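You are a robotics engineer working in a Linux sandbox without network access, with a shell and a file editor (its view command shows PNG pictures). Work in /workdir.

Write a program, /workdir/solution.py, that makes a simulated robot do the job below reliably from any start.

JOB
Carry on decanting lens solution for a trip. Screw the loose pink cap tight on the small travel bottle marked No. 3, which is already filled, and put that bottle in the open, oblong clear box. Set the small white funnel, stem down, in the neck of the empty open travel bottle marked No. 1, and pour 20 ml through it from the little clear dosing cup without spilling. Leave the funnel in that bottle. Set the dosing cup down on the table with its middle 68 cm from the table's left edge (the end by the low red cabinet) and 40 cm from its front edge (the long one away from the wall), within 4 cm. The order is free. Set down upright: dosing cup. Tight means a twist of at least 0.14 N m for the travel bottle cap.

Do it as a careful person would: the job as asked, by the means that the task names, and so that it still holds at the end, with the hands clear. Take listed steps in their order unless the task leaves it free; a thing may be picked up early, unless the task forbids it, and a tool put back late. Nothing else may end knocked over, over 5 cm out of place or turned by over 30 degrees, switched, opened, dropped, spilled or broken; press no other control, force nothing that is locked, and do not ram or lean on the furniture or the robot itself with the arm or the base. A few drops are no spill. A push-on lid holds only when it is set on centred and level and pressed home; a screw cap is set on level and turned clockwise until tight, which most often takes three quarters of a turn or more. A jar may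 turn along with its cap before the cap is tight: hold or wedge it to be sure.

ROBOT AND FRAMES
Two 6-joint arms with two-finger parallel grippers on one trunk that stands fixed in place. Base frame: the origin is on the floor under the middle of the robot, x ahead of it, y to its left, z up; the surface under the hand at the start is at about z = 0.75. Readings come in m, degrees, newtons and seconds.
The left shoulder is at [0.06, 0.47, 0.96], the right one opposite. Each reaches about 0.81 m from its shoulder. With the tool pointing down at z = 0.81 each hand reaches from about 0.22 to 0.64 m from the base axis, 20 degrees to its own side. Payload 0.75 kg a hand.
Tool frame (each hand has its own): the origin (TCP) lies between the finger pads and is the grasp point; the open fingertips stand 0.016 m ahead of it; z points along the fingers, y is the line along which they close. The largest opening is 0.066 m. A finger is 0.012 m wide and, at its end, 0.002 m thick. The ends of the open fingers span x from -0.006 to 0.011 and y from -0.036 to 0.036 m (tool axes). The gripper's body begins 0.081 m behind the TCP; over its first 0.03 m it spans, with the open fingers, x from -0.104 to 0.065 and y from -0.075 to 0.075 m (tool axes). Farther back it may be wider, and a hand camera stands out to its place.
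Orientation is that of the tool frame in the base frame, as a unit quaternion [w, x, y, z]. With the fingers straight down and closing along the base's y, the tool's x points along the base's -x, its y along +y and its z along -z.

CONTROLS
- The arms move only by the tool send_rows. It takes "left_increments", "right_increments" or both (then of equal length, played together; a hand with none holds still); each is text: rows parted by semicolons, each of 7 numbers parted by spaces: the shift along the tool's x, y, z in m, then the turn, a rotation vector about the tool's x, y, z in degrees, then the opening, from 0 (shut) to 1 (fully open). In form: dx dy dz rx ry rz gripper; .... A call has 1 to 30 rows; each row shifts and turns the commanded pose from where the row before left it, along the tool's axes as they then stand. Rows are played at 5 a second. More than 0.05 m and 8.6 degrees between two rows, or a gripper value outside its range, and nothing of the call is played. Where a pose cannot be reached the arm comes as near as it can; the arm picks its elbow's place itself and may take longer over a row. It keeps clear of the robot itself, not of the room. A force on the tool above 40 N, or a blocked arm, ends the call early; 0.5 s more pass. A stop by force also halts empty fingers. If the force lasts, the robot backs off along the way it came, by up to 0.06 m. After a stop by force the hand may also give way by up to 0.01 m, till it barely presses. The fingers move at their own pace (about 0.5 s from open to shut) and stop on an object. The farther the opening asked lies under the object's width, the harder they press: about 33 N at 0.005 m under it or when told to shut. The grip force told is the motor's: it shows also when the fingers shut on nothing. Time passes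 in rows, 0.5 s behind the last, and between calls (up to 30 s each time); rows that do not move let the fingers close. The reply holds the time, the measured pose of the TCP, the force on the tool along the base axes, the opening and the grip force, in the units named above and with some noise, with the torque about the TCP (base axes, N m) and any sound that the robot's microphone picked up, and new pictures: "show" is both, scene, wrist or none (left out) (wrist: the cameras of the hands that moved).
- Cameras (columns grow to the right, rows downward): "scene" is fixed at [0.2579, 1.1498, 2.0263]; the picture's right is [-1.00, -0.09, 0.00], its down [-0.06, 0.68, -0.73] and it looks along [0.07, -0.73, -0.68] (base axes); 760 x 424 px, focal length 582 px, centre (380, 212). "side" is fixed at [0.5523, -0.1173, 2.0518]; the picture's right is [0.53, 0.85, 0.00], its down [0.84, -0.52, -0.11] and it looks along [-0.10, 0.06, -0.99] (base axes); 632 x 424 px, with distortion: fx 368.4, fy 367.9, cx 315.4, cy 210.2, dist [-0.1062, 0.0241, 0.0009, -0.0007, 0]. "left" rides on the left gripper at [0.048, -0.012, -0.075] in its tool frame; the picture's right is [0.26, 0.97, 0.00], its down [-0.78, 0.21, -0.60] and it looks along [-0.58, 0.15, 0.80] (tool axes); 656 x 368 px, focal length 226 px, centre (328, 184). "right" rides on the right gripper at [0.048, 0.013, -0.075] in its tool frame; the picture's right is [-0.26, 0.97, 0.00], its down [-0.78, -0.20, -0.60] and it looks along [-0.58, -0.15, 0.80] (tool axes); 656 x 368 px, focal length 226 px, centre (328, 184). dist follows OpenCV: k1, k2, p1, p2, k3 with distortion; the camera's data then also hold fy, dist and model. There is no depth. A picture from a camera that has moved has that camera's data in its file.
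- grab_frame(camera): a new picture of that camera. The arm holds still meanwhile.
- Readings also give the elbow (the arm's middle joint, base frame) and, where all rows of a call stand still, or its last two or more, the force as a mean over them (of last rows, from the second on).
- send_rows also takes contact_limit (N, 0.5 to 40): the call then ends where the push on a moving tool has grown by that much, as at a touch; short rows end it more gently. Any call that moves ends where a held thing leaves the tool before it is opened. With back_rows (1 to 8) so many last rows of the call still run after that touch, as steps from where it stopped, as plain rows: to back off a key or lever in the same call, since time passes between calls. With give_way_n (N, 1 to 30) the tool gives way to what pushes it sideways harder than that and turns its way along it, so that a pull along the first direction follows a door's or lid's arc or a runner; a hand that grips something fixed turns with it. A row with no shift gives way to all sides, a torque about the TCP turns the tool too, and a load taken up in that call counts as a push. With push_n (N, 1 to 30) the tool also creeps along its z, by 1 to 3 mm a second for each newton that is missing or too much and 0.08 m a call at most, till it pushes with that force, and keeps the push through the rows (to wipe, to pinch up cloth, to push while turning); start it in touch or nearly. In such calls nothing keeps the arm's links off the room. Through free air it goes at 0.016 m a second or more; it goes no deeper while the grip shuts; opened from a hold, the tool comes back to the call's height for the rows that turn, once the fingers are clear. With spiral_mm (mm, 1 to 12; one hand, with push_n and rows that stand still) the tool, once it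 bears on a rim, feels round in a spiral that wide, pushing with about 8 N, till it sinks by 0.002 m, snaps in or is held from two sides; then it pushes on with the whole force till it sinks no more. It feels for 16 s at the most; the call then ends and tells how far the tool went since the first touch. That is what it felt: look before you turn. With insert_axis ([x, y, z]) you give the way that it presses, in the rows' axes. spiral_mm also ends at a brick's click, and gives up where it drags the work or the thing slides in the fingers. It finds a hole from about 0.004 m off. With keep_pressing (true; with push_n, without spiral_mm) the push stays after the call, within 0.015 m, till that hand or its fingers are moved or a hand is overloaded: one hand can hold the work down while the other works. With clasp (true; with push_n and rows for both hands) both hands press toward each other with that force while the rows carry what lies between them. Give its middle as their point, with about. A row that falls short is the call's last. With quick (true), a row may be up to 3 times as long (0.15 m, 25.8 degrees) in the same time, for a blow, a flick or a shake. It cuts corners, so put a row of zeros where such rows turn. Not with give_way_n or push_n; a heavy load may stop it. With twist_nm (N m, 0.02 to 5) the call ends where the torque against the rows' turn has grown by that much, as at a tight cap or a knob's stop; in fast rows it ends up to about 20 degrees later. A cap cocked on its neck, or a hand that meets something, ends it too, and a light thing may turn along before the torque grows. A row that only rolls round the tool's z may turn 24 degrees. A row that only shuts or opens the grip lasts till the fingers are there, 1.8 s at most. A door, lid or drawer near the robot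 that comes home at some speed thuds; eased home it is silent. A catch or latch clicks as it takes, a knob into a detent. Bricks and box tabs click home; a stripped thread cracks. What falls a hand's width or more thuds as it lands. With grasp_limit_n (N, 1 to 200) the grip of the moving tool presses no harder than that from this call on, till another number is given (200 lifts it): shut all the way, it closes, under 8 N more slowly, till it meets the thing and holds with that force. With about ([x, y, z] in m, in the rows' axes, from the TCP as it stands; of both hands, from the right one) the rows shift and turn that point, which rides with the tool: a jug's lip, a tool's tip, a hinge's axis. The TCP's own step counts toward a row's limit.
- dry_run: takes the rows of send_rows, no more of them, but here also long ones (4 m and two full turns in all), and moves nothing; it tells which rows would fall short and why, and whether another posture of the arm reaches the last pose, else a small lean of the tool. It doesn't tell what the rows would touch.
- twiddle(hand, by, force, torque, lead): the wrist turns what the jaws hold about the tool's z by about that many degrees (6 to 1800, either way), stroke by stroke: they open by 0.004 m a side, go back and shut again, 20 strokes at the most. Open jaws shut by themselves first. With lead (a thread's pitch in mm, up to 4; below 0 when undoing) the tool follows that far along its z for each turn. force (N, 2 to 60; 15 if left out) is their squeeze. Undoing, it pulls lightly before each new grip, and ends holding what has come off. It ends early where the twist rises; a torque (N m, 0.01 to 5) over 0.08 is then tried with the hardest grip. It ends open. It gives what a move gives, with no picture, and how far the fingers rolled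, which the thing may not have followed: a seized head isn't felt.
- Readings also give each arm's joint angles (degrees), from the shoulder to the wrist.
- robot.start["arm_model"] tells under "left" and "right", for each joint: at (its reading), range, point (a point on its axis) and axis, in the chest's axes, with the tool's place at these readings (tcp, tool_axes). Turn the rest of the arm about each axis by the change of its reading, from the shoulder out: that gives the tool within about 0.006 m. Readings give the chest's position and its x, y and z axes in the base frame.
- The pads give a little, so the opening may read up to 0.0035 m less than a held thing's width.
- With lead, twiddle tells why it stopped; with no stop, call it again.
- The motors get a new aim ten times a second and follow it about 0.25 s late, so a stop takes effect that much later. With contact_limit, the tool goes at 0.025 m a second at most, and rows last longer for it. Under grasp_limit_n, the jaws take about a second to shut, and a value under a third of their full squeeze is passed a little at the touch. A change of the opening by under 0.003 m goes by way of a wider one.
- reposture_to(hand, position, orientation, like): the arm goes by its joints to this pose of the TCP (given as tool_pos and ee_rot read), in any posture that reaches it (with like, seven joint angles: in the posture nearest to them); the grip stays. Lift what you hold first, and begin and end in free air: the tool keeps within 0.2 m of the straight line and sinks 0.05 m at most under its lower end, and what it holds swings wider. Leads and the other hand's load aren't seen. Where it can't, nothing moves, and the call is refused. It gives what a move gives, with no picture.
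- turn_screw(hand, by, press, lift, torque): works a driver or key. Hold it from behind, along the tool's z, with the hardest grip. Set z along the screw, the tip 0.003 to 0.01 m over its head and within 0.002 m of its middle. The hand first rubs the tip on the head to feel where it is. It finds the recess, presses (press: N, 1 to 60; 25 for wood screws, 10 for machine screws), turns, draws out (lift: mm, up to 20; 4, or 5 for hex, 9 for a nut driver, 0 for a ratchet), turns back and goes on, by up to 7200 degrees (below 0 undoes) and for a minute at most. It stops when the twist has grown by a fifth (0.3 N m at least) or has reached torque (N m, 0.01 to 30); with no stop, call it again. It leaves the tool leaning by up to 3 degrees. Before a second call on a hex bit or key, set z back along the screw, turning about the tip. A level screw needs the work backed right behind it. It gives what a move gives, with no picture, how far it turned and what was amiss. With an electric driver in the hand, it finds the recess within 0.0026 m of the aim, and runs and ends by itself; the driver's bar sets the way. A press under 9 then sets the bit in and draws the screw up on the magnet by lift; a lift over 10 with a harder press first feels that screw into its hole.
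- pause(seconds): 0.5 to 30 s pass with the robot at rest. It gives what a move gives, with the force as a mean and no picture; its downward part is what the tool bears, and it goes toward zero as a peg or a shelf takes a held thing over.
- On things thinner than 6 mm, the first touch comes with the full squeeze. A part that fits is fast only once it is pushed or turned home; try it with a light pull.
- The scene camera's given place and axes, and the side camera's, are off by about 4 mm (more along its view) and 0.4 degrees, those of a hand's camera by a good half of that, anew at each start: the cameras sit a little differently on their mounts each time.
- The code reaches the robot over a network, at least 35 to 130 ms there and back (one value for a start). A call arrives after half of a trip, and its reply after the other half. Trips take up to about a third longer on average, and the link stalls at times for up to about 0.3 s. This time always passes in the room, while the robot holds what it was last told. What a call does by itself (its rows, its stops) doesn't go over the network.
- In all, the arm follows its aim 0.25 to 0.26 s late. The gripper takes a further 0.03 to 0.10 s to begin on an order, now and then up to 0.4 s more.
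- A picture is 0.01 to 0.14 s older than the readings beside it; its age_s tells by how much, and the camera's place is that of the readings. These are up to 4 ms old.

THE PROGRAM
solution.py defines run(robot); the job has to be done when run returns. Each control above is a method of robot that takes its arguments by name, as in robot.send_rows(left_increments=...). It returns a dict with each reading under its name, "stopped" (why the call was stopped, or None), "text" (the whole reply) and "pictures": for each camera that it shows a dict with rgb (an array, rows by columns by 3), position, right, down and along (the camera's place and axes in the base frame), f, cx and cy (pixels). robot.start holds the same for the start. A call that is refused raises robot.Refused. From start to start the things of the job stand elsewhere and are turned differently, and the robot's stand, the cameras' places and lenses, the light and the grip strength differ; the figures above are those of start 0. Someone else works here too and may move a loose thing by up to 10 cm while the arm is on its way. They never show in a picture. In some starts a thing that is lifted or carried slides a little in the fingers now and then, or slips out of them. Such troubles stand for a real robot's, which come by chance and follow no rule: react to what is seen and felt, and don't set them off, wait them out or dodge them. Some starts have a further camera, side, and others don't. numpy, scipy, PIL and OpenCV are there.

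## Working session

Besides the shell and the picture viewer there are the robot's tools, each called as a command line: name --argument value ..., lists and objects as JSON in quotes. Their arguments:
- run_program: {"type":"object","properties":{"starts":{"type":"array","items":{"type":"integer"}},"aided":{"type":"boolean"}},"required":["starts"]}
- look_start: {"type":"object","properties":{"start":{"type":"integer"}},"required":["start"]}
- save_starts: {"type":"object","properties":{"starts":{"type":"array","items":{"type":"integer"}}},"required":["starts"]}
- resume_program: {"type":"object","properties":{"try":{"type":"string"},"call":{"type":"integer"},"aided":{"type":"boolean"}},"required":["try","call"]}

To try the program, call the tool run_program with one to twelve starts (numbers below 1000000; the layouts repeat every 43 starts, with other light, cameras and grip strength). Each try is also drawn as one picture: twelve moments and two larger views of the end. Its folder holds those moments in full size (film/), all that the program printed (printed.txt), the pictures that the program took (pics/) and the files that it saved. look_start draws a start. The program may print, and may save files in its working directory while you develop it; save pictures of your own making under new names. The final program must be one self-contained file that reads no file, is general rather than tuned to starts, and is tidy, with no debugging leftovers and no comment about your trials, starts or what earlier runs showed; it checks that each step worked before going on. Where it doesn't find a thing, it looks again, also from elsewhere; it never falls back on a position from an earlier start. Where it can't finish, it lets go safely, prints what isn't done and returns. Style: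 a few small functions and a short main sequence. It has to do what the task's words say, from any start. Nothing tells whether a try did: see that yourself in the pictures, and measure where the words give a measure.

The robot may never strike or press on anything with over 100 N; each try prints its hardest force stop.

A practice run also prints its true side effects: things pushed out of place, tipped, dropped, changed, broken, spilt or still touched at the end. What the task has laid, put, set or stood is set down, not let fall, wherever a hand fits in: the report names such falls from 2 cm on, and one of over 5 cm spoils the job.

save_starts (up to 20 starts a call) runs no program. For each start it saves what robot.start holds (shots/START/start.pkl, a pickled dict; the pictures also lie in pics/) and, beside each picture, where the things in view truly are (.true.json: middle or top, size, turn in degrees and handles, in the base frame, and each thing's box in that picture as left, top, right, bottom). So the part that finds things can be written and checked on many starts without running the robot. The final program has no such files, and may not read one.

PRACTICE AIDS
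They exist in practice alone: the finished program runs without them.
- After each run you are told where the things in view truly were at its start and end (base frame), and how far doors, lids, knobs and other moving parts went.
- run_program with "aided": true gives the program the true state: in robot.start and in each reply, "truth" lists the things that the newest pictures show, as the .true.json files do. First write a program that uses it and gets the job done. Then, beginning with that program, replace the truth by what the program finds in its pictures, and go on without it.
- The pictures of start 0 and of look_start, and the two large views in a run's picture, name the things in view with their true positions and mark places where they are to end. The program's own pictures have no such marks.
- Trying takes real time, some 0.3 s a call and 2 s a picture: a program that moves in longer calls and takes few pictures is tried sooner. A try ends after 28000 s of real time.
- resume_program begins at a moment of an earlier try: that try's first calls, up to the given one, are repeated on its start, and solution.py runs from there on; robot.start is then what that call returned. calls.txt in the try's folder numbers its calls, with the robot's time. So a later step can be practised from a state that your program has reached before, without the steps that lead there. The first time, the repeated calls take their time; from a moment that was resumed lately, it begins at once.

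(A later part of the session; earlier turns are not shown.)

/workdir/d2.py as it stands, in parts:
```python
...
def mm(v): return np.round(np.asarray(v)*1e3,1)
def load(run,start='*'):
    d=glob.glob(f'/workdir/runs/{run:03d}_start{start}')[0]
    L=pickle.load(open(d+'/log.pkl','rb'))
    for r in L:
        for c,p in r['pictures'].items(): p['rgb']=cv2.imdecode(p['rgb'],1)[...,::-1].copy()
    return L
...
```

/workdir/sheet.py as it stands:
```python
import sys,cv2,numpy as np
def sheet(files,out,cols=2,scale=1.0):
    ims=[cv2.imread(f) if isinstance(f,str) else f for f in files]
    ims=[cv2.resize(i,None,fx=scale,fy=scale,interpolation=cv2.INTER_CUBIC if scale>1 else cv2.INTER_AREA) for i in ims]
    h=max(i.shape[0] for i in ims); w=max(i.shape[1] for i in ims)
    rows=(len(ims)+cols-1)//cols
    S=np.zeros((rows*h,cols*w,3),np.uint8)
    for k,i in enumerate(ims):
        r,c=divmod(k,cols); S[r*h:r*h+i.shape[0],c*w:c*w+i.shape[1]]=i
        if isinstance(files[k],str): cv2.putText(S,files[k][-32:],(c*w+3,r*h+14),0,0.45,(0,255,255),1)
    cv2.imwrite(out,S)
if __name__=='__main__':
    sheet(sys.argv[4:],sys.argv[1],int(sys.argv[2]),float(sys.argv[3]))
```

```bash
cd /workdir; cat > t38.py <<'E'
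from d2 import *
# unexplained moves of things
for d in sys.argv[1:]:
    run,s=d.split('_'); L=pickle.load(open(f'runs/{int(run):03d}_start{s}/log.pkl','rb')); last={}
    for c,r in enumerate(L):
        for t in r.get('truth') or []:
            if t['name'] not in ('small funnel','dosing cup','travel bottle','travel bottle cap','travel box'): continue
            k=t['name']; p=np.array(t['centre']); old=last.setdefault(k,[])
            if k=='travel bottle' and len(old)<2 and all(np.linalg.norm(p-o[0])>0.03 for o in old) and c<60: old.append((p,c)); continue
            if not old: old.append((p,c)); continue
            i=int(np.argmin([np.linalg.norm(p-o[0]) for o in old])); o,c0=old[i]; old[i]=(p,c)
            if 'left_tool_pos' not in r: continue
            near=min(np.linalg.norm(p-r[a+'_tool_pos']) for a in ('left','right'))
            if np.linalg.norm(p-o)>0.012 and o[2]<0.796 and p[2]<0.796 and near>0.045:
                print(d,'call',c0,c,'t',r['t'],k,o,'->',p,'%.0f mm'%(1e3*np.linalg.norm(p-o)),'tilt',t['tilt'],'hand before',[mm(np.linalg.norm(o-L[c0][a+'_tool_pos'])) for a in ('left','right') if a+'_tool_pos' in L[c0]],'after',[mm(np.linalg.norm(o-r[a+'_tool_pos'])) for a in ('left','right')])
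E
python3 t38.py 38_{1,4,5,6,7,9,10,11,12,14,15,17} 29_{2,3,8,13,16,23} 28_0
```

```text
38_1 call 11 11 t 18.1 travel bottle cap [0.28  0.14  0.761] -> [ 0.78  -0.02   0.761] 525 mm tilt 0 hand before [np.float64(310.8), np.float64(665.4)] after [np.float64(310.8), np.float64(665.4)]
38_1 call 11 12 t 18.9 travel bottle cap [ 0.78  -0.02   0.761] -> [0.28  0.14  0.761] 525 mm tilt 0 hand before [np.float64(451.1), np.float64(689.0)] after [np.float64(451.0), np.float64(689.1)]
38_1 call 12 12 t 18.9 travel bottle cap [0.28  0.14  0.761] -> [ 0.78  -0.02   0.761] 525 mm tilt 0 hand before [np.float64(310.9), np.float64(665.4)] after [np.float64(310.9), np.float64(665.4)]
38_1 call 12 13 t 19.7 travel bottle cap [ 0.78  -0.02   0.761] -> [0.28  0.14  0.761] 525 mm tilt 0 hand before [np.float64(451.0), np.float64(689.1)] after [np.float64(450.9), np.float64(689.1)]
38_1 call 13 13 t 19.7 travel bottle cap [0.28  0.14  0.761] -> [ 0.78  -0.02   0.761] 525 mm tilt 0 hand before [np.float64(312.5), np.float64(665.4)] after [np.float64(312.5), np.float64(665.4)]
38_1 call 13 14 t 23.3 travel bottle cap [ 0.78  -0.02   0.761] -> [0.28  0.14  0.761] 525 mm tilt 0 hand before [np.float64(450.9), np.float64(689.1)] after [np.float64(715.2), np.float64(689.3)]
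38_1 call 19 19 t 32.5 travel bottle cap [0.28  0.14  0.761] -> [ 0.78  -0.02   0.761] 525 mm tilt 0 hand before [np.float64(423.6), np.float64(425.9)] after [np.float64(423.6), np.float64(425.9)]
38_1 call 19 20 t 33.3 travel bottle cap [ 0.78  -0.02   0.761] -> [0.28  0.14  0.761] 525 mm tilt 0 hand before [np.float64(716.0), np.float64(440.0)] after [np.float64(716.1), np.float64(440.1)]
38_1 call 20 20 t 33.3 travel bottle cap [0.28  0.14  0.761] -> [ 0.78  -0.02   0.761] 525 mm tilt 0 hand before [np.float64(423.6), np.float64(425.9)] after [np.float64(423.6), np.float64(425.9)]
38_1 call 21 21 t 35.0 travel bottle cap [ 0.78  -0.02   0.761] -> [0.28  0.14  0.761] 525 mm tilt 0 hand before [np.float64(716.1), np.float64(418.6)] after [np.float64(716.1), np.float64(418.6)]
38_1 call 21 22 t 35.8 travel bottle cap [0.28  0.14  0.761] -> [ 0.78  -0.02   0.761] 525 mm tilt 0 hand before [np.float64(423.6), np.float64(489.9)] after [np.float64(423.7), np.float64(490.3)]
38_1 call 22 22 t 35.8 travel bottle cap [ 0.78  -0.02   0.761] -> [0.28  0.14  0.761] 525 mm tilt 0 hand before [np.float64(716.0), np.float64(418.5)] after [np.float64(716.0), np.float64(418.5)]
38_1 call 22 23 t 51.1 travel bottle cap [0.28  0.14  0.761] -> [ 0.78  -0.02   0.761] 525 mm tilt 0 hand before [np.float64(423.7), np.float64(490.3)] after [np.float64(424.1), np.float64(452.2)]
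38_1 call 23 23 t 51.1 travel bottle [ 0.337 -0.148  0.79 ] -> [ 0.846 -0.458  0.79 ] 596 mm tilt 0 hand before [np.float64(660.9), np.float64(318.0)] after [np.float64(660.9), np.float64(318.0)]
38_1 call 24 24 t 51.9 travel bottle [0.445 0.052 0.79 ] -> [ 0.337 -0.148  0.79 ] 227 mm tilt 0 hand before [np.float64(493.0), np.float64(268.3)] after [np.float64(493.0), np.float64(268.3)]
38_1 call 23 24 t 51.9 travel bottle cap [0.28  0.14  0.761] -> [ 0.78  -0.02   0.761] 525 mm tilt 0 hand before [np.float64(424.1), np.float64(452.2)] after [np.float64(424.1), np.float64(452.1)]
38_1 call 24 25 t 52.9 travel bottle [ 0.337 -0.148  0.79 ] -> [0.445 0.052 0.79 ] 227 mm tilt 0 hand before [np.float64(660.9), np.float64(318.1)] after [np.float64(660.9), np.float64(318.2)]
38_1 call 25 25 t 52.9 travel bottle [0.445 0.052 0.79 ] -> [ 0.337 -0.148  0.79 ] 227 mm tilt 0 hand before [np.float64(493.0), np.float64(268.3)] after [np.float64(493.0), np.float64(268.3)]
38_1 call 24 25 t 52.9 travel bottle cap [0.28  0.14  0.761] -> [ 0.78  -0.02   0.761] 525 mm tilt 0 hand before [np.float64(424.1), np.float64(452.1)] after [np.float64(424.1), np.float64(452.1)]
38_1 call 25 26 t 57.6 travel bottle [ 0.337 -0.148  0.79 ] -> [0.445 0.052 0.79 ] 227 mm tilt 0 hand before [np.float64(660.9), np.float64(318.2)] after [np.float64(661.0), np.float64(395.2)]
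38_1 call 26 26 t 57.6 travel bottle [0.445 0.052 0.79 ] -> [ 0.337 -0.148  0.79 ] 227 mm tilt 0 hand before [np.float64(493.1), np.float64(581.2)] after [np.float64(493.1), np.float64(581.2)]
38_1 call 26 27 t 62.6 travel bottle [ 0.337 -0.148  0.79 ] -> [0.445 0.052 0.79 ] 227 mm tilt 0 hand before [np.float64(661.0), np.float64(395.2)] after [np.float64(389.9), np.float64(395.7)]
38_1 call 27 27 t 62.6 travel bottle [0.445 0.052 0.79 ] -> [ 0.337 -0.148  0.79 ] 227 mm tilt 0 hand before [np.float64(217.4), np.float64(581.9)] after [np.float64(217.4), np.float64(581.9)]
38_1 call 26 27 t 62.6 travel bottle cap [0.28  0.14  0.761] -> [ 0.78  -0.02   0.761] 525 mm tilt 0 hand before [np.float64(424.2), np.float64(663.7)] after [np.float64(382.7), np.float64(664.1)]
38_1 call 27 27 t 62.6 travel bottle cap [ 0.78  -0.02   0.761] -> [0.28  0.14  0.761] 525 mm tilt 0 hand before [np.float64(219.5), np.float64(687.9)] after [np.float64(219.5), np.float64(687.9)]
38_1 call 27 28 t 63.4 travel bottle [ 0.337 -0.148  0.79 ] -> [0.445 0.052 0.79 ] 227 mm tilt 0 hand before [np.float64(389.9), np.float64(395.7)] after [np.float64(390.0), np.float64(395.7)]
38_1 call 28 28 t 63.4 travel bottle [0.445 0.052 0.79 ] -> [ 0.337 -0.148  0.79 ] 227 mm tilt 0 hand before [np.float64(217.5), np.float64(581.9)] after [np.float64(217.5), np.float64(581.9)]
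38_1 call 27 28 t 63.4 travel bottle cap [0.28  0.14  0.761] -> [ 0.78  -0.02   0.761] 525 mm tilt 0 hand before [np.float64(382.7), np.float64(664.1)] after [np.float64(382.8), np.float64(664.1)]
38_1 call 28 28 t 63.4 travel bottle cap [ 0.78  -0.02   0.761] -> [0.28  0.14  0.761] 525 mm tilt 0 hand before [np.float64(219.5), np.float64(687.9)] after [np.float64(219.5), np.float64(687.9)]
38_1 call 28 29 t 66.7 travel bottle [ 0.337 -0.148  0.79 ] -> [0.445 0.052 0.79 ] 227 mm tilt 0 hand before [np.float64(390.0), np.float64(395.7)] after [np.float64(282.2), np.float64(395.9)]
38_1 call 29 29 t 66.7 travel bottle [0.445 0.052 0.79 ] -> [ 0.337 -0.148  0.79 ] 227 mm tilt 0 hand before [np.float64(129.1), np.float64(582.1)] after [np.float64(129.1), np.float64(582.1)]
38_1 call 29 29 t 66.7 travel bottle cap [0.28  0.14  0.761] -> [ 0.78  -0.02   0.761] 525 mm tilt 0 hand before [np.float64(170.1), np.float64(664.2)] after [np.float64(170.1), np.float64(664.2)]
38_1 call 29 30 t 67.5 travel bottle [ 0.337 -0.148  0.79 ] -> [0.445 0.052 0.79 ] 227 mm tilt 0 hand before [np.float64(282.2), np.float64(395.9)] after [np.float64(282.2), np.float64(395.9)]
38_1 call 30 30 t 67.5 travel bottle [0.445 0.052 0.79 ] -> [ 0.337 -0.148  0.79 ] 227 mm tilt 0 hand before [np.float64(129.2), np.float64(582.1)] after [np.float64(129.2), np.float64(582.1)]
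38_1 call 29 30 t 67.5 travel bottle cap [ 0.78  -0.02   0.761] -> [0.28  0.14  0.761] 525 mm tilt 0 hand before [np.float64(433.0), np.float64(688.3)] after [np.float64(433.3), np.float64(688.3)]
38_1 call 30 30 t 67.5 travel bottle cap [0.28  0.14  0.761] -> [ 0.78  -0.02   0.761] 525 mm tilt 0 hand before [np.float64(169.9), np.float64(664.3)] after [np.float64(169.9), np.float64(664.3)]
38_1 call 30 31 t 68.4 travel bottle [ 0.337 -0.148  0.79 ] -> [0.445 0.052 0.79 ] 227 mm tilt 0 hand before [np.float64(282.2), np.float64(395.9)] after [np.float64(282.4), np.float64(395.5)]
38_1 call 31 31 t 68.4 travel bottle [0.445 0.052 0.79 ] -> [ 0.337 -0.148  0.79 ] 227 mm tilt 0 hand before [np.float64(130.1), np.float64(581.7)] after [np.float64(130.1), np.float64(581.7)]
38_1 call 30 31 t 68.4 travel bottle cap [ 0.78  -0.02   0.761] -> [0.28  0.14  0.761] 525 mm tilt 0 hand before [np.float64(433.3), np.float64(688.3)] after [np.float64(433.8), np.float64(688.1)]
38_1 call 31 31 t 68.4 travel bottle cap [0.28  0.14  0.761] -> [ 0.78  -0.02   0.761] 525 mm tilt 0 hand before [np.float64(170.7), np.float64(663.8)] after [np.float64(170.7), np.float64(663.8)]
38_1 call 31 32 t 72.4 travel bottle [ 0.337 -0.148  0.79 ] -> [0.445 0.052 0.79 ] 227 mm tilt 0 hand before [np.float64(282.4), np.float64(395.5)] after [np.float64(661.5), np.float64(395.7)]
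38_1 call 32 32 t 72.4 travel bottle [0.445 0.052 0.79 ] -> [ 0.337 -0.148  0.79 ] 227 mm tilt 0 hand before [np.float64(493.3), np.float64(582.0)] after [np.float64(493.3), np.float64(582.0)]
38_1 call 31 32 t 72.4 travel bottle cap [ 0.78  -0.02   0.761] -> [0.28  0.14  0.761] 525 mm tilt 0 hand before [np.float64(433.8), np.float64(688.1)] after [np.float64(716.2), np.float64(688.4)]
38_1 call 32 33 t 76.4 travel bottle [ 0.337 -0.148  0.79 ] -> [0.445 0.052 0.79 ] 227 mm tilt 0 hand before [np.float64(661.5), np.float64(395.7)] after [np.float64(661.2), np.float64(114.1)]
38_1 call 33 33 t 76.4 travel bottle [0.445 0.052 0.79 ] -> [ 0.337 -0.148  0.79 ] 227 mm tilt 0 hand before [np.float64(493.2), np.float64(268.8)] after [np.float64(493.2), np.float64(268.8)]
38_1 call 33 34 t 77.2 travel bottle [ 0.337 -0.148  0.79 ] -> [0.445 0.052 0.79 ] 227 mm tilt 0 hand before [np.float64(661.2), np.float64(114.1)] after [np.float64(661.2), np.float64(114.0)]
38_1 call 34 34 t 77.2 travel bottle [0.445 0.052 0.79 ] -> [ 0.337 -0.148  0.79 ] 227 mm tilt 0 hand before [np.float64(493.2), np.float64(268.9)] after [np.float64(493.2), np.float64(268.9)]
38_1 call 34 35 t 78.1 travel bottle [ 0.337 -0.148  0.79 ] -> [0.445 0.052 0.79 ] 227 mm tilt 0 hand before [np.float64(661.2), np.float64(114.0)] after [np.float64(661.3), np.float64(113.4)]
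38_1 call 35 35 t 78.1 travel bottle [0.445 0.052 0.79 ] -> [ 0.337 -0.148  0.79 ] 227 mm tilt 0 hand before [np.float64(493.3), np.float64(269.5)] after [np.float64(493.3), np.float64(269.5)]
38_1 call 35 36 t 82.1 travel bottle [ 0.337 -0.148  0.79 ] -> [0.445 0.052 0.79 ] 227 mm tilt 0 hand before [np.float64(661.3), np.float64(113.4)] after [np.float64(661.4), np.float64(396.2)]
38_1 call 36 36 t 82.1 travel bottle [0.445 0.052 0.79 ] -> [ 0.337 -0.148  0.79 ] 227 mm tilt 0 hand before [np.float64(493.5), np.float64(582.1)] after [np.float64(493.5), np.float64(582.1)]
38_1 call 36 37 t 86.3 travel bottle [ 0.337 -0.148  0.79 ] -> [0.445 0.052 0.79 ] 227 mm tilt 0 hand before [np.float64(661.4), np.float64(396.2)] after [np.float64(389.0), np.float64(396.9)]
38_1 call 37 37 t 86.3 travel bottle [0.445 0.052 0.79 ] -> [ 0.337 -0.148  0.79 ] 227 mm tilt 0 hand before [np.float64(287.2), np.float64(582.5)] after [np.float64(287.2), np.float64(582.5)]
38_1 call 37 38 t 87.1 travel bottle [ 0.337 -0.148  0.79 ] -> [0.445 0.052 0.79 ] 227 mm tilt 0 hand before [np.float64(389.0), np.float64(396.9)] after [np.float64(389.1), np.float64(397.0)]
38_1 call 38 38 t 87.1 travel bottle [0.445 0.052 0.79 ] -> [ 0.337 -0.148  0.79 ] 227 mm tilt 0 hand before [np.float64(287.3), np.float64(582.6)] after [np.float64(287.3), np.float64(582.6)]
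38_1 call 38 39 t 88.0 travel bottle [ 0.337 -0.148  0.79 ] -> [0.445 0.052 0.79 ] 227 mm tilt 0 hand before [np.float64(389.1), np.float64(397.0)] after [np.float64(389.2), np.float64(397.1)]
38_1 call 39 39 t 88.0 travel bottle [0.445 0.052 0.79 ] -> [ 0.337 -0.148  0.79 ] 227 mm tilt 0 hand before [np.float64(287.6), np.float64(582.6)] after [np.float64(287.6), np.float64(582.6)]
38_1 call 39 40 t 92.2 travel bottle [ 0.337 -0.148  0.79 ] -> [0.445 0.052 0.79 ] 227 mm tilt 0 hand before [np.float64(389.2), np.float64(397.1)] after [np.float64(659.5), np.float64(397.4)]
38_1 call 40 40 t 92.2 travel bottle [0.445 0.052 0.79 ] -> [ 0.337 -0.148  0.79 ] 227 mm tilt 0 hand before [np.float64(491.9), np.float64(582.7)] after [np.float64(491.9), np.float64(582.7)]
38_1 call 40 41 t 96.1 travel bottle [ 0.337 -0.148  0.79 ] -> [0.445 0.052 0.79 ] 227 mm tilt 0 hand before [np.float64(659.5), np.float64(397.4)] after [np.float64(660.1), np.float64(241.2)]
38_1 call 41 41 t 96.1 travel bottle [0.445 0.052 0.79 ] -> [ 0.337 -0.148  0.79 ] 227 mm tilt 0 hand before [np.float64(492.5), np.float64(444.4)] after [np.float64(492.5), np.float64(444.4)]
38_1 call 41 42 t 96.9 travel bottle [ 0.337 -0.148  0.79 ] -> [0.445 0.052 0.79 ] 227 mm tilt 0 hand before [np.float64(660.1), np.float64(241.2)] after [np.float64(660.1), np.float64(241.0)]
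38_1 call 42 42 t 96.9 travel bottle [0.445 0.052 0.79 ] -> [ 0.337 -0.148  0.79 ] 227 mm tilt 0 hand before [np.float64(492.5), np.float64(444.3)] after [np.float64(492.5), np.float64(444.3)]
38_1 call 42 43 t 99.4 travel bottle [ 0.337 -0.148  0.79 ] -> [0.445 0.052 0.79 ] 227 mm tilt 0 hand before [np.float64(660.1), np.float64(241.0)] after [np.float64(660.3), np.float64(137.3)]
38_1 call 43 43 t 99.4 travel bottle [0.445 0.052 0.79 ] -> [ 0.337 -0.148  0.79 ] 227 mm tilt 0 hand before [np.float64(492.8), np.float64(331.0)] after [np.float64(492.8), np.float64(331.0)]
38_1 call 43 44 t 100.2 travel bottle [ 0.337 -0.148  0.79 ] -> [0.445 0.052 0.79 ] 227 mm tilt 0 hand before [np.float64(660.3), np.float64(137.3)] after [np.float64(660.2), np.float64(137.4)]
38_1 call 44 44 t 100.2 travel bottle [0.445 0.052 0.79 ] -> [ 0.337 -0.148  0.79 ] 227 mm tilt 0 hand before [np.float64(492.6), np.float64(330.8)] after [np.float64(492.6), np.float64(330.8)]
38_1 call 44 45 t 101.1 travel bottle [ 0.337 -0.148  0.79 ] -> [0.445 0.052 0.79 ] 227 mm tilt 0 hand before [np.float64(660.2), np.float64(137.4)] after [np.float64(660.3), np.float64(137.2)]
38_1 call 45 45 t 101.1 travel bottle [0.445 0.052 0.79 ] -> [ 0.337 -0.148  0.79 ] 227 mm tilt 0 hand before [np.float64(492.7), np.float64(330.1)] after [np.float64(492.7), np.float64(330.1)]
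38_1 call 45 46 t 105.1 travel bottle [ 0.337 -0.148  0.79 ] -> [0.445 0.052 0.79 ] 227 mm tilt 0 hand before [np.float64(660.3), np.float64(137.2)] after [np.float64(660.4), np.float64(396.7)]
38_1 call 46 46 t 105.1 travel bottle [0.445 0.052 0.79 ] -> [ 0.337 -0.148  0.79 ] 227 mm tilt 0 hand before [np.float64(492.8), np.float64(583.3)] after [np.float64(492.8), np.float64(583.3)]
38_1 call 46 47 t 110.1 travel bottle [ 0.337 -0.148  0.79 ] -> [0.445 0.052 0.79 ] 227 mm tilt 0 hand before [np.float64(660.4), np.float64(396.7)] after [np.float64(313.1), np.float64(397.5)]
38_1 call 47 47 t 110.1 travel bottle [0.445 0.052 0.79 ] -> [ 0.337 -0.148  0.79 ] 227 mm tilt 0 hand before [np.float64(213.0), np.float64(583.7)] after [np.float64(213.0), np.float64(583.7)]
38_1 call 47 48 t 110.9 travel bottle [ 0.337 -0.148  0.79 ] -> [0.445 0.052 0.79 ] 227 mm tilt 0 hand before [np.float64(313.1), np.float64(397.5)] after [np.float64(312.9), np.float64(397.6)]
38_1 call 48 48 t 110.9 travel bottle [0.445 0.052 0.79 ] -> [ 0.337 -0.148  0.79 ] 227 mm tilt 0 hand before [np.float64(212.9), np.float64(583.8)] after [np.float64(212.9), np.float64(583.8)]
38_1 call 48 49 t 116.2 travel bottle [ 0.337 -0.148  0.79 ] -> [0.445 0.052 0.79 ] 227 mm tilt 0 hand before [np.float64(312.9), np.float64(397.6)] after [np.float64(311.1), np.float64(398.3)]
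38_1 call 49 49 t 116.2 travel bottle [0.445 0.052 0.79 ] -> [ 0.337 -0.148  0.79 ] 227 mm tilt 0 hand before [np.float64(213.6), np.float64(584.4)] after [np.float64(213.6), np.float64(584.4)]
38_1 call 49 50 t 121.4 travel bottle [ 0.337 -0.148  0.79 ] -> [0.445 0.052 0.79 ] 227 mm tilt 0 hand before [np.float64(311.1), np.float64(398.3)] after [np.float64(311.7), np.float64(398.9)]
< truncated lines 79-13033 >
... tilt 0 hand before [np.float64(596.7), np.float64(238.8)] after [np.float64(596.7), np.float64(238.8)]
28_0 call 387 388 t 751.2 travel bottle [ 0.365 -0.045  0.79 ] -> [ 0.592 -0.023  0.794] 228 mm tilt 0 hand before [np.float64(558.2), np.float64(117.2)] after [np.float64(558.1), np.float64(118.4)]
28_0 call 388 388 t 751.2 travel bottle [ 0.592 -0.023  0.794] -> [ 0.365 -0.045  0.79 ] 228 mm tilt 0 hand before [np.float64(596.6), np.float64(239.8)] after [np.float64(596.6), np.float64(239.8)]
28_0 call 388 389 t 752.5 travel bottle [ 0.365 -0.045  0.79 ] -> [ 0.592 -0.023  0.794] 228 mm tilt 0 hand before [np.float64(558.1), np.float64(118.4)] after [np.float64(558.1), np.float64(118.7)]
28_0 call 389 389 t 752.5 travel bottle [ 0.592 -0.023  0.794] -> [ 0.365 -0.045  0.79 ] 228 mm tilt 0 hand before [np.float64(596.6), np.float64(239.8)] after [np.float64(596.6), np.float64(239.8)]
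28_0 call 389 390 t 755.3 travel bottle [ 0.365 -0.045  0.79 ] -> [ 0.592 -0.023  0.794] 228 mm tilt 0 hand before [np.float64(558.1), np.float64(118.7)] after [np.float64(558.1), np.float64(118.4)]
28_0 call 390 390 t 755.3 travel bottle [ 0.592 -0.023  0.794] -> [ 0.365 -0.045  0.79 ] 228 mm tilt 0 hand before [np.float64(596.6), np.float64(239.2)] after [np.float64(596.6), np.float64(239.2)]
28_0 call 390 391 t 756.5 travel bottle [ 0.365 -0.045  0.79 ] -> [ 0.592 -0.023  0.794] 228 mm tilt 0 hand before [np.float64(558.1), np.float64(118.4)] after [np.float64(558.2), np.float64(118.9)]
28_0 call 391 391 t 756.5 travel bottle [ 0.592 -0.023  0.794] -> [ 0.365 -0.045  0.79 ] 228 mm tilt 0 hand before [np.float64(596.6), np.float64(239.3)] after [np.float64(596.6), np.float64(239.3)]
28_0 call 391 392 t 759.5 travel bottle [ 0.365 -0.045  0.79 ] -> [ 0.592 -0.023  0.794] 228 mm tilt 0 hand before [np.float64(558.2), np.float64(118.9)] after [np.float64(558.2), np.float64(117.4)]
28_0 call 392 392 t 759.5 travel bottle [ 0.592 -0.023  0.794] -> [ 0.365 -0.045  0.79 ] 228 mm tilt 0 hand before [np.float64(596.6), np.float64(242.0)] after [np.float64(596.6), np.float64(242.0)]
28_0 call 392 393 t 760.6 travel bottle [ 0.365 -0.045  0.79 ] -> [ 0.592 -0.023  0.794] 228 mm tilt 0 hand before [np.float64(558.2), np.float64(117.4)] after [np.float64(558.2), np.float64(117.3)]
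28_0 call 393 393 t 760.6 travel bottle [ 0.592 -0.023  0.794] -> [ 0.365 -0.045  0.79 ] 228 mm tilt 0 hand before [np.float64(596.6), np.float64(242.0)] after [np.float64(596.6), np.float64(242.0)]
28_0 call 393 394 t 763.7 travel bottle [ 0.365 -0.045  0.79 ] -> [ 0.592 -0.023  0.794] 228 mm tilt 0 hand before [np.float64(558.2), np.float64(117.3)] after [np.float64(558.2), np.float64(116.1)]
28_0 call 394 394 t 763.7 travel bottle [ 0.592 -0.023  0.794] -> [ 0.365 -0.045  0.79 ] 228 mm tilt 0 hand before [np.float64(596.7), np.float64(242.1)] after [np.float64(596.7), np.float64(242.1)]
28_0 call 394 395 t 764.9 travel bottle [ 0.365 -0.045  0.79 ] -> [ 0.592 -0.023  0.794] 228 mm tilt 0 hand before [np.float64(558.2), np.float64(116.1)] after [np.float64(558.2), np.float64(116.1)]
28_0 call 395 395 t 764.9 travel bottle [ 0.592 -0.023  0.794] -> [ 0.365 -0.045  0.79 ] 228 mm tilt 0 hand before [np.float64(596.7), np.float64(242.1)] after [np.float64(596.7), np.float64(242.1)]
28_0 call 395 396 t 768.3 travel bottle [ 0.365 -0.045  0.79 ] -> [ 0.592 -0.023  0.794] 228 mm tilt 0 hand before [np.float64(558.2), np.float64(116.1)] after [np.float64(558.2), np.float64(123.8)]
28_0 call 396 396 t 768.3 travel bottle [ 0.592 -0.023  0.794] -> [ 0.365 -0.045  0.79 ] 228 mm tilt 0 hand before [np.float64(596.7), np.float64(247.7)] after [np.float64(596.7), np.float64(247.7)]
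28_0 call 396 397 t 769.7 travel bottle [ 0.365 -0.045  0.79 ] -> [ 0.592 -0.023  0.794] 228 mm tilt 0 hand before [np.float64(558.2), np.float64(123.8)] after [np.float64(558.2), np.float64(123.4)]
28_0 call 397 397 t 769.7 travel bottle [ 0.592 -0.023  0.794] -> [ 0.365 -0.045  0.79 ] 228 mm tilt 0 hand before [np.float64(596.7), np.float64(247.3)] after [np.float64(596.7), np.float64(247.3)]
28_0 call 397 398 t 770.9 travel bottle [ 0.365 -0.045  0.79 ] -> [ 0.592 -0.023  0.794] 228 mm tilt 0 hand before [np.float64(558.2), np.float64(123.4)] after [np.float64(558.3), np.float64(123.6)]
28_0 call 398 398 t 770.9 travel bottle [ 0.592 -0.023  0.794] -> [ 0.365 -0.045  0.79 ] 228 mm tilt 0 hand before [np.float64(596.8), np.float64(247.2)] after [np.float64(596.8), np.float64(247.2)]
28_0 call 398 399 t 774.9 travel bottle [ 0.365 -0.045  0.79 ] -> [ 0.592 -0.023  0.794] 228 mm tilt 0 hand before [np.float64(558.3), np.float64(123.6)] after [np.float64(558.3), np.float64(122.4)]
28_0 call 399 399 t 774.9 travel bottle [ 0.592 -0.023  0.794] -> [ 0.365 -0.045  0.79 ] 228 mm tilt 0 hand before [np.float64(596.8), np.float64(249.3)] after [np.float64(596.8), np.float64(249.3)]
28_0 call 399 400 t 776.1 travel bottle [ 0.365 -0.045  0.79 ] -> [ 0.592 -0.023  0.794] 228 mm tilt 0 hand before [np.float64(558.3), np.float64(122.4)] after [np.float64(558.3), np.float64(122.4)]
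28_0 call 400 400 t 776.1 travel bottle [ 0.592 -0.023  0.794] -> [ 0.365 -0.045  0.79 ] 228 mm tilt 0 hand before [np.float64(596.8), np.float64(249.3)] after [np.float64(596.8), np.float64(249.3)]
28_0 call 400 401 t 780.5 travel bottle [ 0.365 -0.045  0.79 ] -> [ 0.592 -0.023  0.794] 228 mm tilt 0 hand before [np.float64(558.3), np.float64(122.4)] after [np.float64(558.3), np.float64(124.8)]
28_0 call 401 401 t 780.5 travel bottle [ 0.592 -0.023  0.794] -> [ 0.365 -0.045  0.79 ] 228 mm tilt 0 hand before [np.float64(596.8), np.float64(254.7)] after [np.float64(596.8), np.float64(254.7)]
28_0 call 401 402 t 781.7 travel bottle [ 0.365 -0.045  0.79 ] -> [ 0.592 -0.023  0.794] 228 mm tilt 0 hand before [np.float64(558.3), np.float64(124.8)] after [np.float64(558.3), np.float64(125.2)]
28_0 call 402 402 t 781.7 travel bottle [ 0.592 -0.023  0.794] -> [ 0.365 -0.045  0.79 ] 228 mm tilt 0 hand before [np.float64(596.8), np.float64(254.2)] after [np.float64(596.8), np.float64(254.2)]
28_0 call 402 403 t 783.0 travel bottle [ 0.365 -0.045  0.79 ] -> [ 0.592 -0.023  0.794] 228 mm tilt 0 hand before [np.float64(558.3), np.float64(125.2)] after [np.float64(558.3), np.float64(125.7)]
28_0 call 403 403 t 783.0 travel bottle [ 0.592 -0.023  0.794] -> [ 0.365 -0.045  0.79 ] 228 mm tilt 0 hand before [np.float64(596.8), np.float64(254.2)] after [np.float64(596.8), np.float64(254.2)]
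28_0 call 403 404 t 787.4 travel bottle [ 0.365 -0.045  0.79 ] -> [ 0.592 -0.023  0.794] 228 mm tilt 0 hand before [np.float64(558.3), np.float64(125.7)] after [np.float64(558.3), np.float64(127.2)]
28_0 call 404 404 t 787.4 travel bottle [ 0.592 -0.023  0.794] -> [ 0.365 -0.045  0.79 ] 228 mm tilt 0 hand before [np.float64(596.8), np.float64(256.5)] after [np.float64(596.8), np.float64(256.5)]
28_0 call 404 405 t 788.6 travel bottle [ 0.365 -0.045  0.79 ] -> [ 0.592 -0.023  0.794] 228 mm tilt 0 hand before [np.float64(558.3), np.float64(127.2)] after [np.float64(558.3), np.float64(123.6)]
28_0 call 405 405 t 788.6 travel bottle [ 0.592 -0.023  0.794] -> [ 0.365 -0.045  0.79 ] 228 mm tilt 0 hand before [np.float64(596.8), np.float64(256.1)] after [np.float64(596.8), np.float64(256.1)]
28_0 call 405 406 t 789.8 travel bottle [ 0.365 -0.045  0.79 ] -> [ 0.592 -0.023  0.794] 228 mm tilt 0 hand before [np.float64(558.3), np.float64(123.6)] after [np.float64(558.3), np.float64(123.1)]
28_0 call 406 406 t 789.8 travel bottle [ 0.592 -0.023  0.794] -> [ 0.365 -0.045  0.79 ] 228 mm tilt 0 hand before [np.float64(596.8), np.float64(256.0)] after [np.float64(596.8), np.float64(256.0)]
28_0 call 406 407 t 793.4 travel bottle [ 0.365 -0.045  0.79 ] -> [ 0.592 -0.023  0.794] 228 mm tilt 0 hand before [np.float64(558.3), np.float64(123.1)] after [np.float64(558.3), np.float64(122.3)]
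28_0 call 407 407 t 793.4 travel bottle [ 0.592 -0.023  0.794] -> [ 0.365 -0.045  0.79 ] 228 mm tilt 0 hand before [np.float64(596.8), np.float64(255.6)] after [np.float64(596.8), np.float64(255.6)]
28_0 call 407 408 t 798.2 travel bottle [ 0.365 -0.045  0.79 ] -> [ 0.592 -0.023  0.794] 228 mm tilt 0 hand before [np.float64(558.3), np.float64(122.3)] after [np.float64(558.3), np.float64(123.9)]
28_0 call 408 408 t 798.2 travel bottle [ 0.592 -0.023  0.794] -> [ 0.365 -0.045  0.79 ] 228 mm tilt 0 hand before [np.float64(596.8), np.float64(246.8)] after [np.float64(596.8), np.float64(246.8)]
28_0 call 408 409 t 803.0 travel bottle [ 0.365 -0.045  0.79 ] -> [ 0.592 -0.023  0.794] 228 mm tilt 0 hand before [np.float64(558.3), np.float64(123.9)] after [np.float64(558.3), np.float64(117.4)]
28_0 call 409 409 t 803.0 travel bottle [ 0.592 -0.023  0.794] -> [ 0.365 -0.045  0.79 ] 228 mm tilt 0 hand before [np.float64(596.8), np.float64(238.5)] after [np.float64(596.8), np.float64(238.5)]
28_0 call 409 410 t 807.4 travel bottle [ 0.365 -0.045  0.79 ] -> [ 0.592 -0.023  0.794] 228 mm tilt 0 hand before [np.float64(558.3), np.float64(117.4)] after [np.float64(558.3), np.float64(120.8)]
28_0 call 410 410 t 807.4 travel bottle [ 0.592 -0.023  0.794] -> [ 0.365 -0.045  0.79 ] 228 mm tilt 0 hand before [np.float64(596.8), np.float64(241.0)] after [np.float64(596.8), np.float64(241.0)]
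28_0 call 410 411 t 811.6 travel bottle [ 0.365 -0.045  0.79 ] -> [ 0.592 -0.023  0.794] 228 mm tilt 0 hand before [np.float64(558.3), np.float64(120.8)] after [np.float64(558.5), np.float64(126.1)]
28_0 call 411 411 t 811.6 travel bottle [ 0.592 -0.023  0.794] -> [ 0.365 -0.045  0.79 ] 228 mm tilt 0 hand before [np.float64(597.1), np.float64(264.5)] after [np.float64(597.1), np.float64(264.5)]
28_0 call 411 412 t 814.6 travel bottle [ 0.365 -0.045  0.79 ] -> [ 0.592 -0.023  0.794] 228 mm tilt 0 hand before [np.float64(558.5), np.float64(126.1)] after [np.float64(558.5), np.float64(178.0)]
28_0 call 412 412 t 814.6 travel bottle [ 0.592 -0.023  0.794] -> [ 0.365 -0.045  0.79 ] 228 mm tilt 0 hand before [np.float64(597.1), np.float64(348.5)] after [np.float64(597.1), np.float64(348.5)]
28_0 call 412 413 t 815.5 travel bottle [ 0.365 -0.045  0.79 ] -> [ 0.592 -0.023  0.794] 228 mm tilt 0 hand before [np.float64(558.5), np.float64(178.0)] after [np.float64(558.5), np.float64(178.0)]
28_0 call 413 413 t 815.5 travel bottle [ 0.592 -0.023  0.794] -> [ 0.365 -0.045  0.79 ] 228 mm tilt 0 hand before [np.float64(597.1), np.float64(348.6)] after [np.float64(597.1), np.float64(348.6)]
28_0 call 413 414 t 820.6 travel bottle [ 0.365 -0.045  0.79 ] -> [ 0.592 -0.023  0.794] 228 mm tilt 0 hand before [np.float64(558.5), np.float64(178.0)] after [np.float64(558.5), np.float64(301.1)]
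28_0 call 414 414 t 820.6 travel bottle [ 0.592 -0.023  0.794] -> [ 0.365 -0.045  0.79 ] 228 mm tilt 0 hand before [np.float64(597.1), np.float64(241.6)] after [np.float64(597.1), np.float64(241.6)]
28_0 call 414 415 t 823.2 travel bottle [ 0.365 -0.045  0.79 ] -> [ 0.592 -0.023  0.794] 228 mm tilt 0 hand before [np.float64(558.5), np.float64(301.1)] after [np.float64(558.5), np.float64(272.1)]
28_0 call 415 415 t 823.2 travel bottle [ 0.592 -0.023  0.794] -> [ 0.365 -0.045  0.79 ] 228 mm tilt 0 hand before [np.float64(597.2), np.float64(209.4)] after [np.float64(597.2), np.float64(209.4)]
28_0 call 415 416 t 824.0 travel bottle [ 0.365 -0.045  0.79 ] -> [ 0.592 -0.023  0.794] 228 mm tilt 0 hand before [np.float64(558.5), np.float64(272.1)] after [np.float64(558.5), np.float64(272.1)]
28_0 call 416 416 t 824.0 travel bottle [ 0.592 -0.023  0.794] -> [ 0.365 -0.045  0.79 ] 228 mm tilt 0 hand before [np.float64(597.2), np.float64(209.2)] after [np.float64(597.2), np.float64(209.2)]
28_0 call 416 417 t 825.5 travel bottle [ 0.365 -0.045  0.79 ] -> [ 0.592 -0.023  0.794] 228 mm tilt 0 hand before [np.float64(558.5), np.float64(272.1)] after [np.float64(558.5), np.float64(273.2)]
28_0 call 417 417 t 825.5 travel bottle [ 0.592 -0.023  0.794] -> [ 0.365 -0.045  0.79 ] 228 mm tilt 0 hand before [np.float64(597.2), np.float64(208.6)] after [np.float64(597.2), np.float64(208.6)]
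28_0 call 417 418 t 827.4 travel bottle [ 0.365 -0.045  0.79 ] -> [ 0.592 -0.023  0.794] 228 mm tilt 0 hand before [np.float64(558.5), np.float64(273.2)] after [np.float64(558.5), np.float64(276.3)]
28_0 call 418 418 t 827.4 travel bottle [ 0.592 -0.023  0.794] -> [ 0.365 -0.045  0.79 ] 228 mm tilt 0 hand before [np.float64(597.2), np.float64(207.9)] after [np.float64(597.2), np.float64(207.9)]
28_0 call 418 419 t 829.2 travel bottle [ 0.365 -0.045  0.79 ] -> [ 0.592 -0.023  0.794] 228 mm tilt 0 hand before [np.float64(558.5), np.float64(276.3)] after [np.float64(558.5), np.float64(276.2)]
28_0 call 419 419 t 829.2 travel bottle [ 0.592 -0.023  0.794] -> [ 0.365 -0.045  0.79 ] 228 mm tilt 0 hand before [np.float64(597.2), np.float64(207.8)] after [np.float64(597.2), np.float64(207.8)]
28_0 call 419 420 t 832.6 travel bottle [ 0.365 -0.045  0.79 ] -> [ 0.592 -0.023  0.794] 228 mm tilt 0 hand before [np.float64(558.5), np.float64(276.2)] after [np.float64(558.5), np.float64(260.7)]
28_0 call 420 420 t 832.6 travel bottle [ 0.592 -0.023  0.794] -> [ 0.365 -0.045  0.79 ] 228 mm tilt 0 hand before [np.float64(597.2), np.float64(244.3)] after [np.float64(597.2), np.float64(244.3)]
28_0 call 420 421 t 833.8 travel bottle [ 0.365 -0.045  0.79 ] -> [ 0.592 -0.023  0.794] 228 mm tilt 0 hand before [np.float64(558.5), np.float64(260.7)] after [np.float64(558.5), np.float64(260.7)]
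28_0 call 421 421 t 833.8 travel bottle [ 0.592 -0.023  0.794] -> [ 0.365 -0.045  0.79 ] 228 mm tilt 0 hand before [np.float64(597.2), np.float64(244.5)] after [np.float64(597.2), np.float64(244.5)]
28_0 call 421 422 t 834.6 travel bottle [ 0.365 -0.045  0.79 ] -> [ 0.592 -0.023  0.794] 228 mm tilt 0 hand before [np.float64(558.5), np.float64(260.7)] after [np.float64(558.5), np.float64(260.7)]
28_0 call 422 422 t 834.6 travel bottle [ 0.592 -0.023  0.794] -> [ 0.365 -0.045  0.79 ] 228 mm tilt 0 hand before [np.float64(597.2), np.float64(244.5)] after [np.float64(597.2), np.float64(244.5)]
28_0 call 422 423 t 837.4 travel bottle [ 0.365 -0.045  0.79 ] -> [ 0.592 -0.023  0.794] 228 mm tilt 0 hand before [np.float64(558.5), np.float64(260.7)] after [np.float64(558.6), np.float64(281.5)]
28_0 call 423 423 t 837.4 travel bottle [ 0.592 -0.023  0.794] -> [ 0.365 -0.045  0.79 ] 228 mm tilt 0 hand before [np.float64(597.2), np.float64(266.4)] after [np.float64(597.2), np.float64(266.4)]
28_0 call 423 424 t 842.8 travel bottle [ 0.365 -0.045  0.79 ] -> [ 0.592 -0.023  0.794] 228 mm tilt 0 hand before [np.float64(558.6), np.float64(281.5)] after [np.float64(558.6), np.float64(489.5)]
28_0 call 424 424 t 842.8 travel bottle [ 0.592 -0.023  0.794] -> [ 0.365 -0.045  0.79 ] 228 mm tilt 0 hand before [np.float64(597.2), np.float64(567.7)] after [np.float64(597.2), np.float64(567.7)]
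```

```bash
cd /workdir; cat > t38.py <<'E'
import pickle,sys,numpy as np
for d in sys.argv[1:]:
    run,s=d.split('_'); L=pickle.load(open(f'runs/{int(run):03d}_start{s}/log.pkl','rb')); old=None; n=0
    for c,r in enumerate(L):
        for t in r.get('truth') or []:
            if t['name']!='small funnel': continue
            p=np.array(t['centre'])
            if old is not None and (t['tilt']>10 or old[2]>10) and np.linalg.norm(p-old[0])>0.002 and n<4:
                n+=1; dist=lambda k:int(1e3*min(np.linalg.norm(old[0]-L[k][a+'_tool_pos']) for a in ('left','right') if a+'_tool_pos' in L[k])) if 'left_tool_pos' in L[k] else None
                print(d,'calls',old[1],c,old[0],'->',p,'%.0f mm'%(1e3*np.linalg.norm(p-old[0])),'tilt',t['tilt'],'yaw',t['yaw'],t['foot_top_z'],'hand',dist(old[1]),dist(c))
            old=(p,c,t['tilt'])
E
python3 t38.py 38_{4,14,15} 29_16 | head -20
for s in 1 6 7 9 10 11 12 17; do echo -n "$s: "; grep -h "dose\|tip_cup" runs/038_start$s/dev.txt | sed 's/ t[0-9]*\] */ /' | tr '\n' ';'; echo; done
for s in 9 12 15; do echo == $s; grep -B4 "TROUBLE" runs/038_start$s/dev.txt | sed -e 's/array(\[ */[/g; s/\])/]/g; s/  */ /g' | cut -c1-150 | head -12; done
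```

```text
38_4 calls 231 232 [0.342 0.    0.778] -> [ 0.408 -0.088  0.771] 110 mm tilt 78 yaw 11.0 [0.732, 0.81] hand 121 95
38_4 calls 232 233 [ 0.408 -0.088  0.771] -> [ 0.412 -0.093  0.765] 9 mm tilt 69 yaw -2.0 [0.723, 0.807] hand 172 172
38_14 calls 215 216 [0.246 0.143 0.778] -> [0.294 0.059 0.765] 98 mm tilt 69 yaw -157.0 [0.725, 0.805] hand 97 58
38_15 calls 174 175 [0.269 0.092 0.778] -> [0.267 0.196 0.765] 105 mm tilt 69 yaw -103.0 [0.729, 0.801] hand 136 107
29_16 calls 209 210 [ 0.226 -0.092  0.778] -> [ 0.246 -0.197  0.765] 108 mm tilt 69 yaw 25.0 [0.722, 0.808] hand 94 55
1: [277 dose 0.0;[277 tip_cup 70;[290 dose 21.4;
6: [294 dose 0.0;[294 tip_cup 70;[308 dose 21.0;
7: [308 dose 0.0;[308 tip_cup 70;[321 dose 18.9;[321 tip_cup 74;[335 dose 22.8;
9: [346 dose 0.0;[346 tip_cup 70;[361 dose 18.6;[361 tip_cup 75;[376 dose 20.7;
10: [268 dose 0.0;[268 tip_cup 70;[282 dose 20.8;
11: [325 dose 0.0;[325 tip_cup 70;[338 dose 19.6;[338 tip_cup 73;[351 dose 19.3;[351 tip_cup 76;[365 dose 22.4;
12: [339 dose 0.0;[339 tip_cup 70;[352 dose 19.3;[352 tip_cup 73;[365 dose 19.3;[365 tip_cup 77;[379 dose 19.3;[379 tip_cup 80;[395 dose 19.3;[395 tip_cup 84;[414 dose 19.1;[414 tip_cup 88;[432 dose 19.3;
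17: [274 dose 0.0;[274 tip_cup 70;[288 dose 20.8;
== 9
[88 t218] load l cap 0.41 foot [-0.1 0. 21.1] up [-0.1 -0. -0. ] gap 0.0246 true tilt 0 err [-5 0 -1] z 150 rel 211
[88 t218] sees l b3 True [0.37] moved [-1.9 0.8 -0.4] err ([-5, 2], 0)
[90 t220] load l cap 0.34 foot [-0.1 0. 21.1] up [-0. -0. -0.] gap 0.0246 true tilt 1 err [-5 1 -1] z 113 rel 211
[90 t220] sees l b3 False [0.32] moved [0. 0. 0.] err ([-5, 2], 0)
[90 t220] TROUBLE bottle No. 3 is not where it should be
== 12
[142 t362] sees l b3 True [0.75] moved [-0.3 0.5 0.1] err ([-1, -2], 0)
[150 t380] load l b3 0.41 foot [55.2 0. 56.1] up [ 0. -0.1 -0. ] gap 0.0248 true tilt 0 err [-2 -2 2] z 125 rel 265
[152 t382] load l b3 0.43 foot [54.6 0. 55.8] up [ 0. -0.2 -0. ] gap 0.0248 true tilt 1 err [-2 -2 2] z 134 rel 265
[152 t382] box l False False
[152 t382] TROUBLE the box is not where it should be
--
[186 t464] sees l b3 True [0.67] moved [-1.2 0.4 0.2] err ([0, -3], 0)
[193 t481] load l b3 0 foot [60. 0. 52.7] up [0. 0. 0.] gap 0.0248 true tilt 0 err [-1 -5 3] z 124 rel 265
[195 t483] load l b3 0 foot [60. 0. 52.7] up [0. 0. 0.] gap 0.0248 true tilt 0 err [ 0 -4 3] z 126 rel 265
[195 t483] box l False False
[195 t483] TROUBLE the box is not where it should be
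--
== 15
[93 t232] load l cap 0.53 foot [-2.1 0.2 22.2] up [-0.4 0. 0. ] gap 0.0248 true tilt 1 err [ 8 0 -1] z 150 rel 21
[93 t232] sees l b3 True [0.38] moved [-2.1 0.3 -0.8] err ([7, 1], 0)
[95 t234] load l cap 0.46 foot [-2.3 0.2 22.3] up [ 0. -0.1 -0. ] gap 0.0248 true tilt 1 err [ 6 1 -1] z 110 rel 22
[95 t234] sees l b3 False [0.32] moved [0. 0. 0.] err ([7, 1], 0)
[95 t234] TROUBLE bottle No. 3 is not where it should be
--
[191 t442] free_cup 
[191 t442] seat_funnel 
[191 t442] pick ('funnel', 'left', 25, None)
[194 t448] sees l funnel False [0.08] moved [0. 0. 0.] err ([7, -102], 69)
[194 t448] TROUBLE the funnel is not where it should be
--
```

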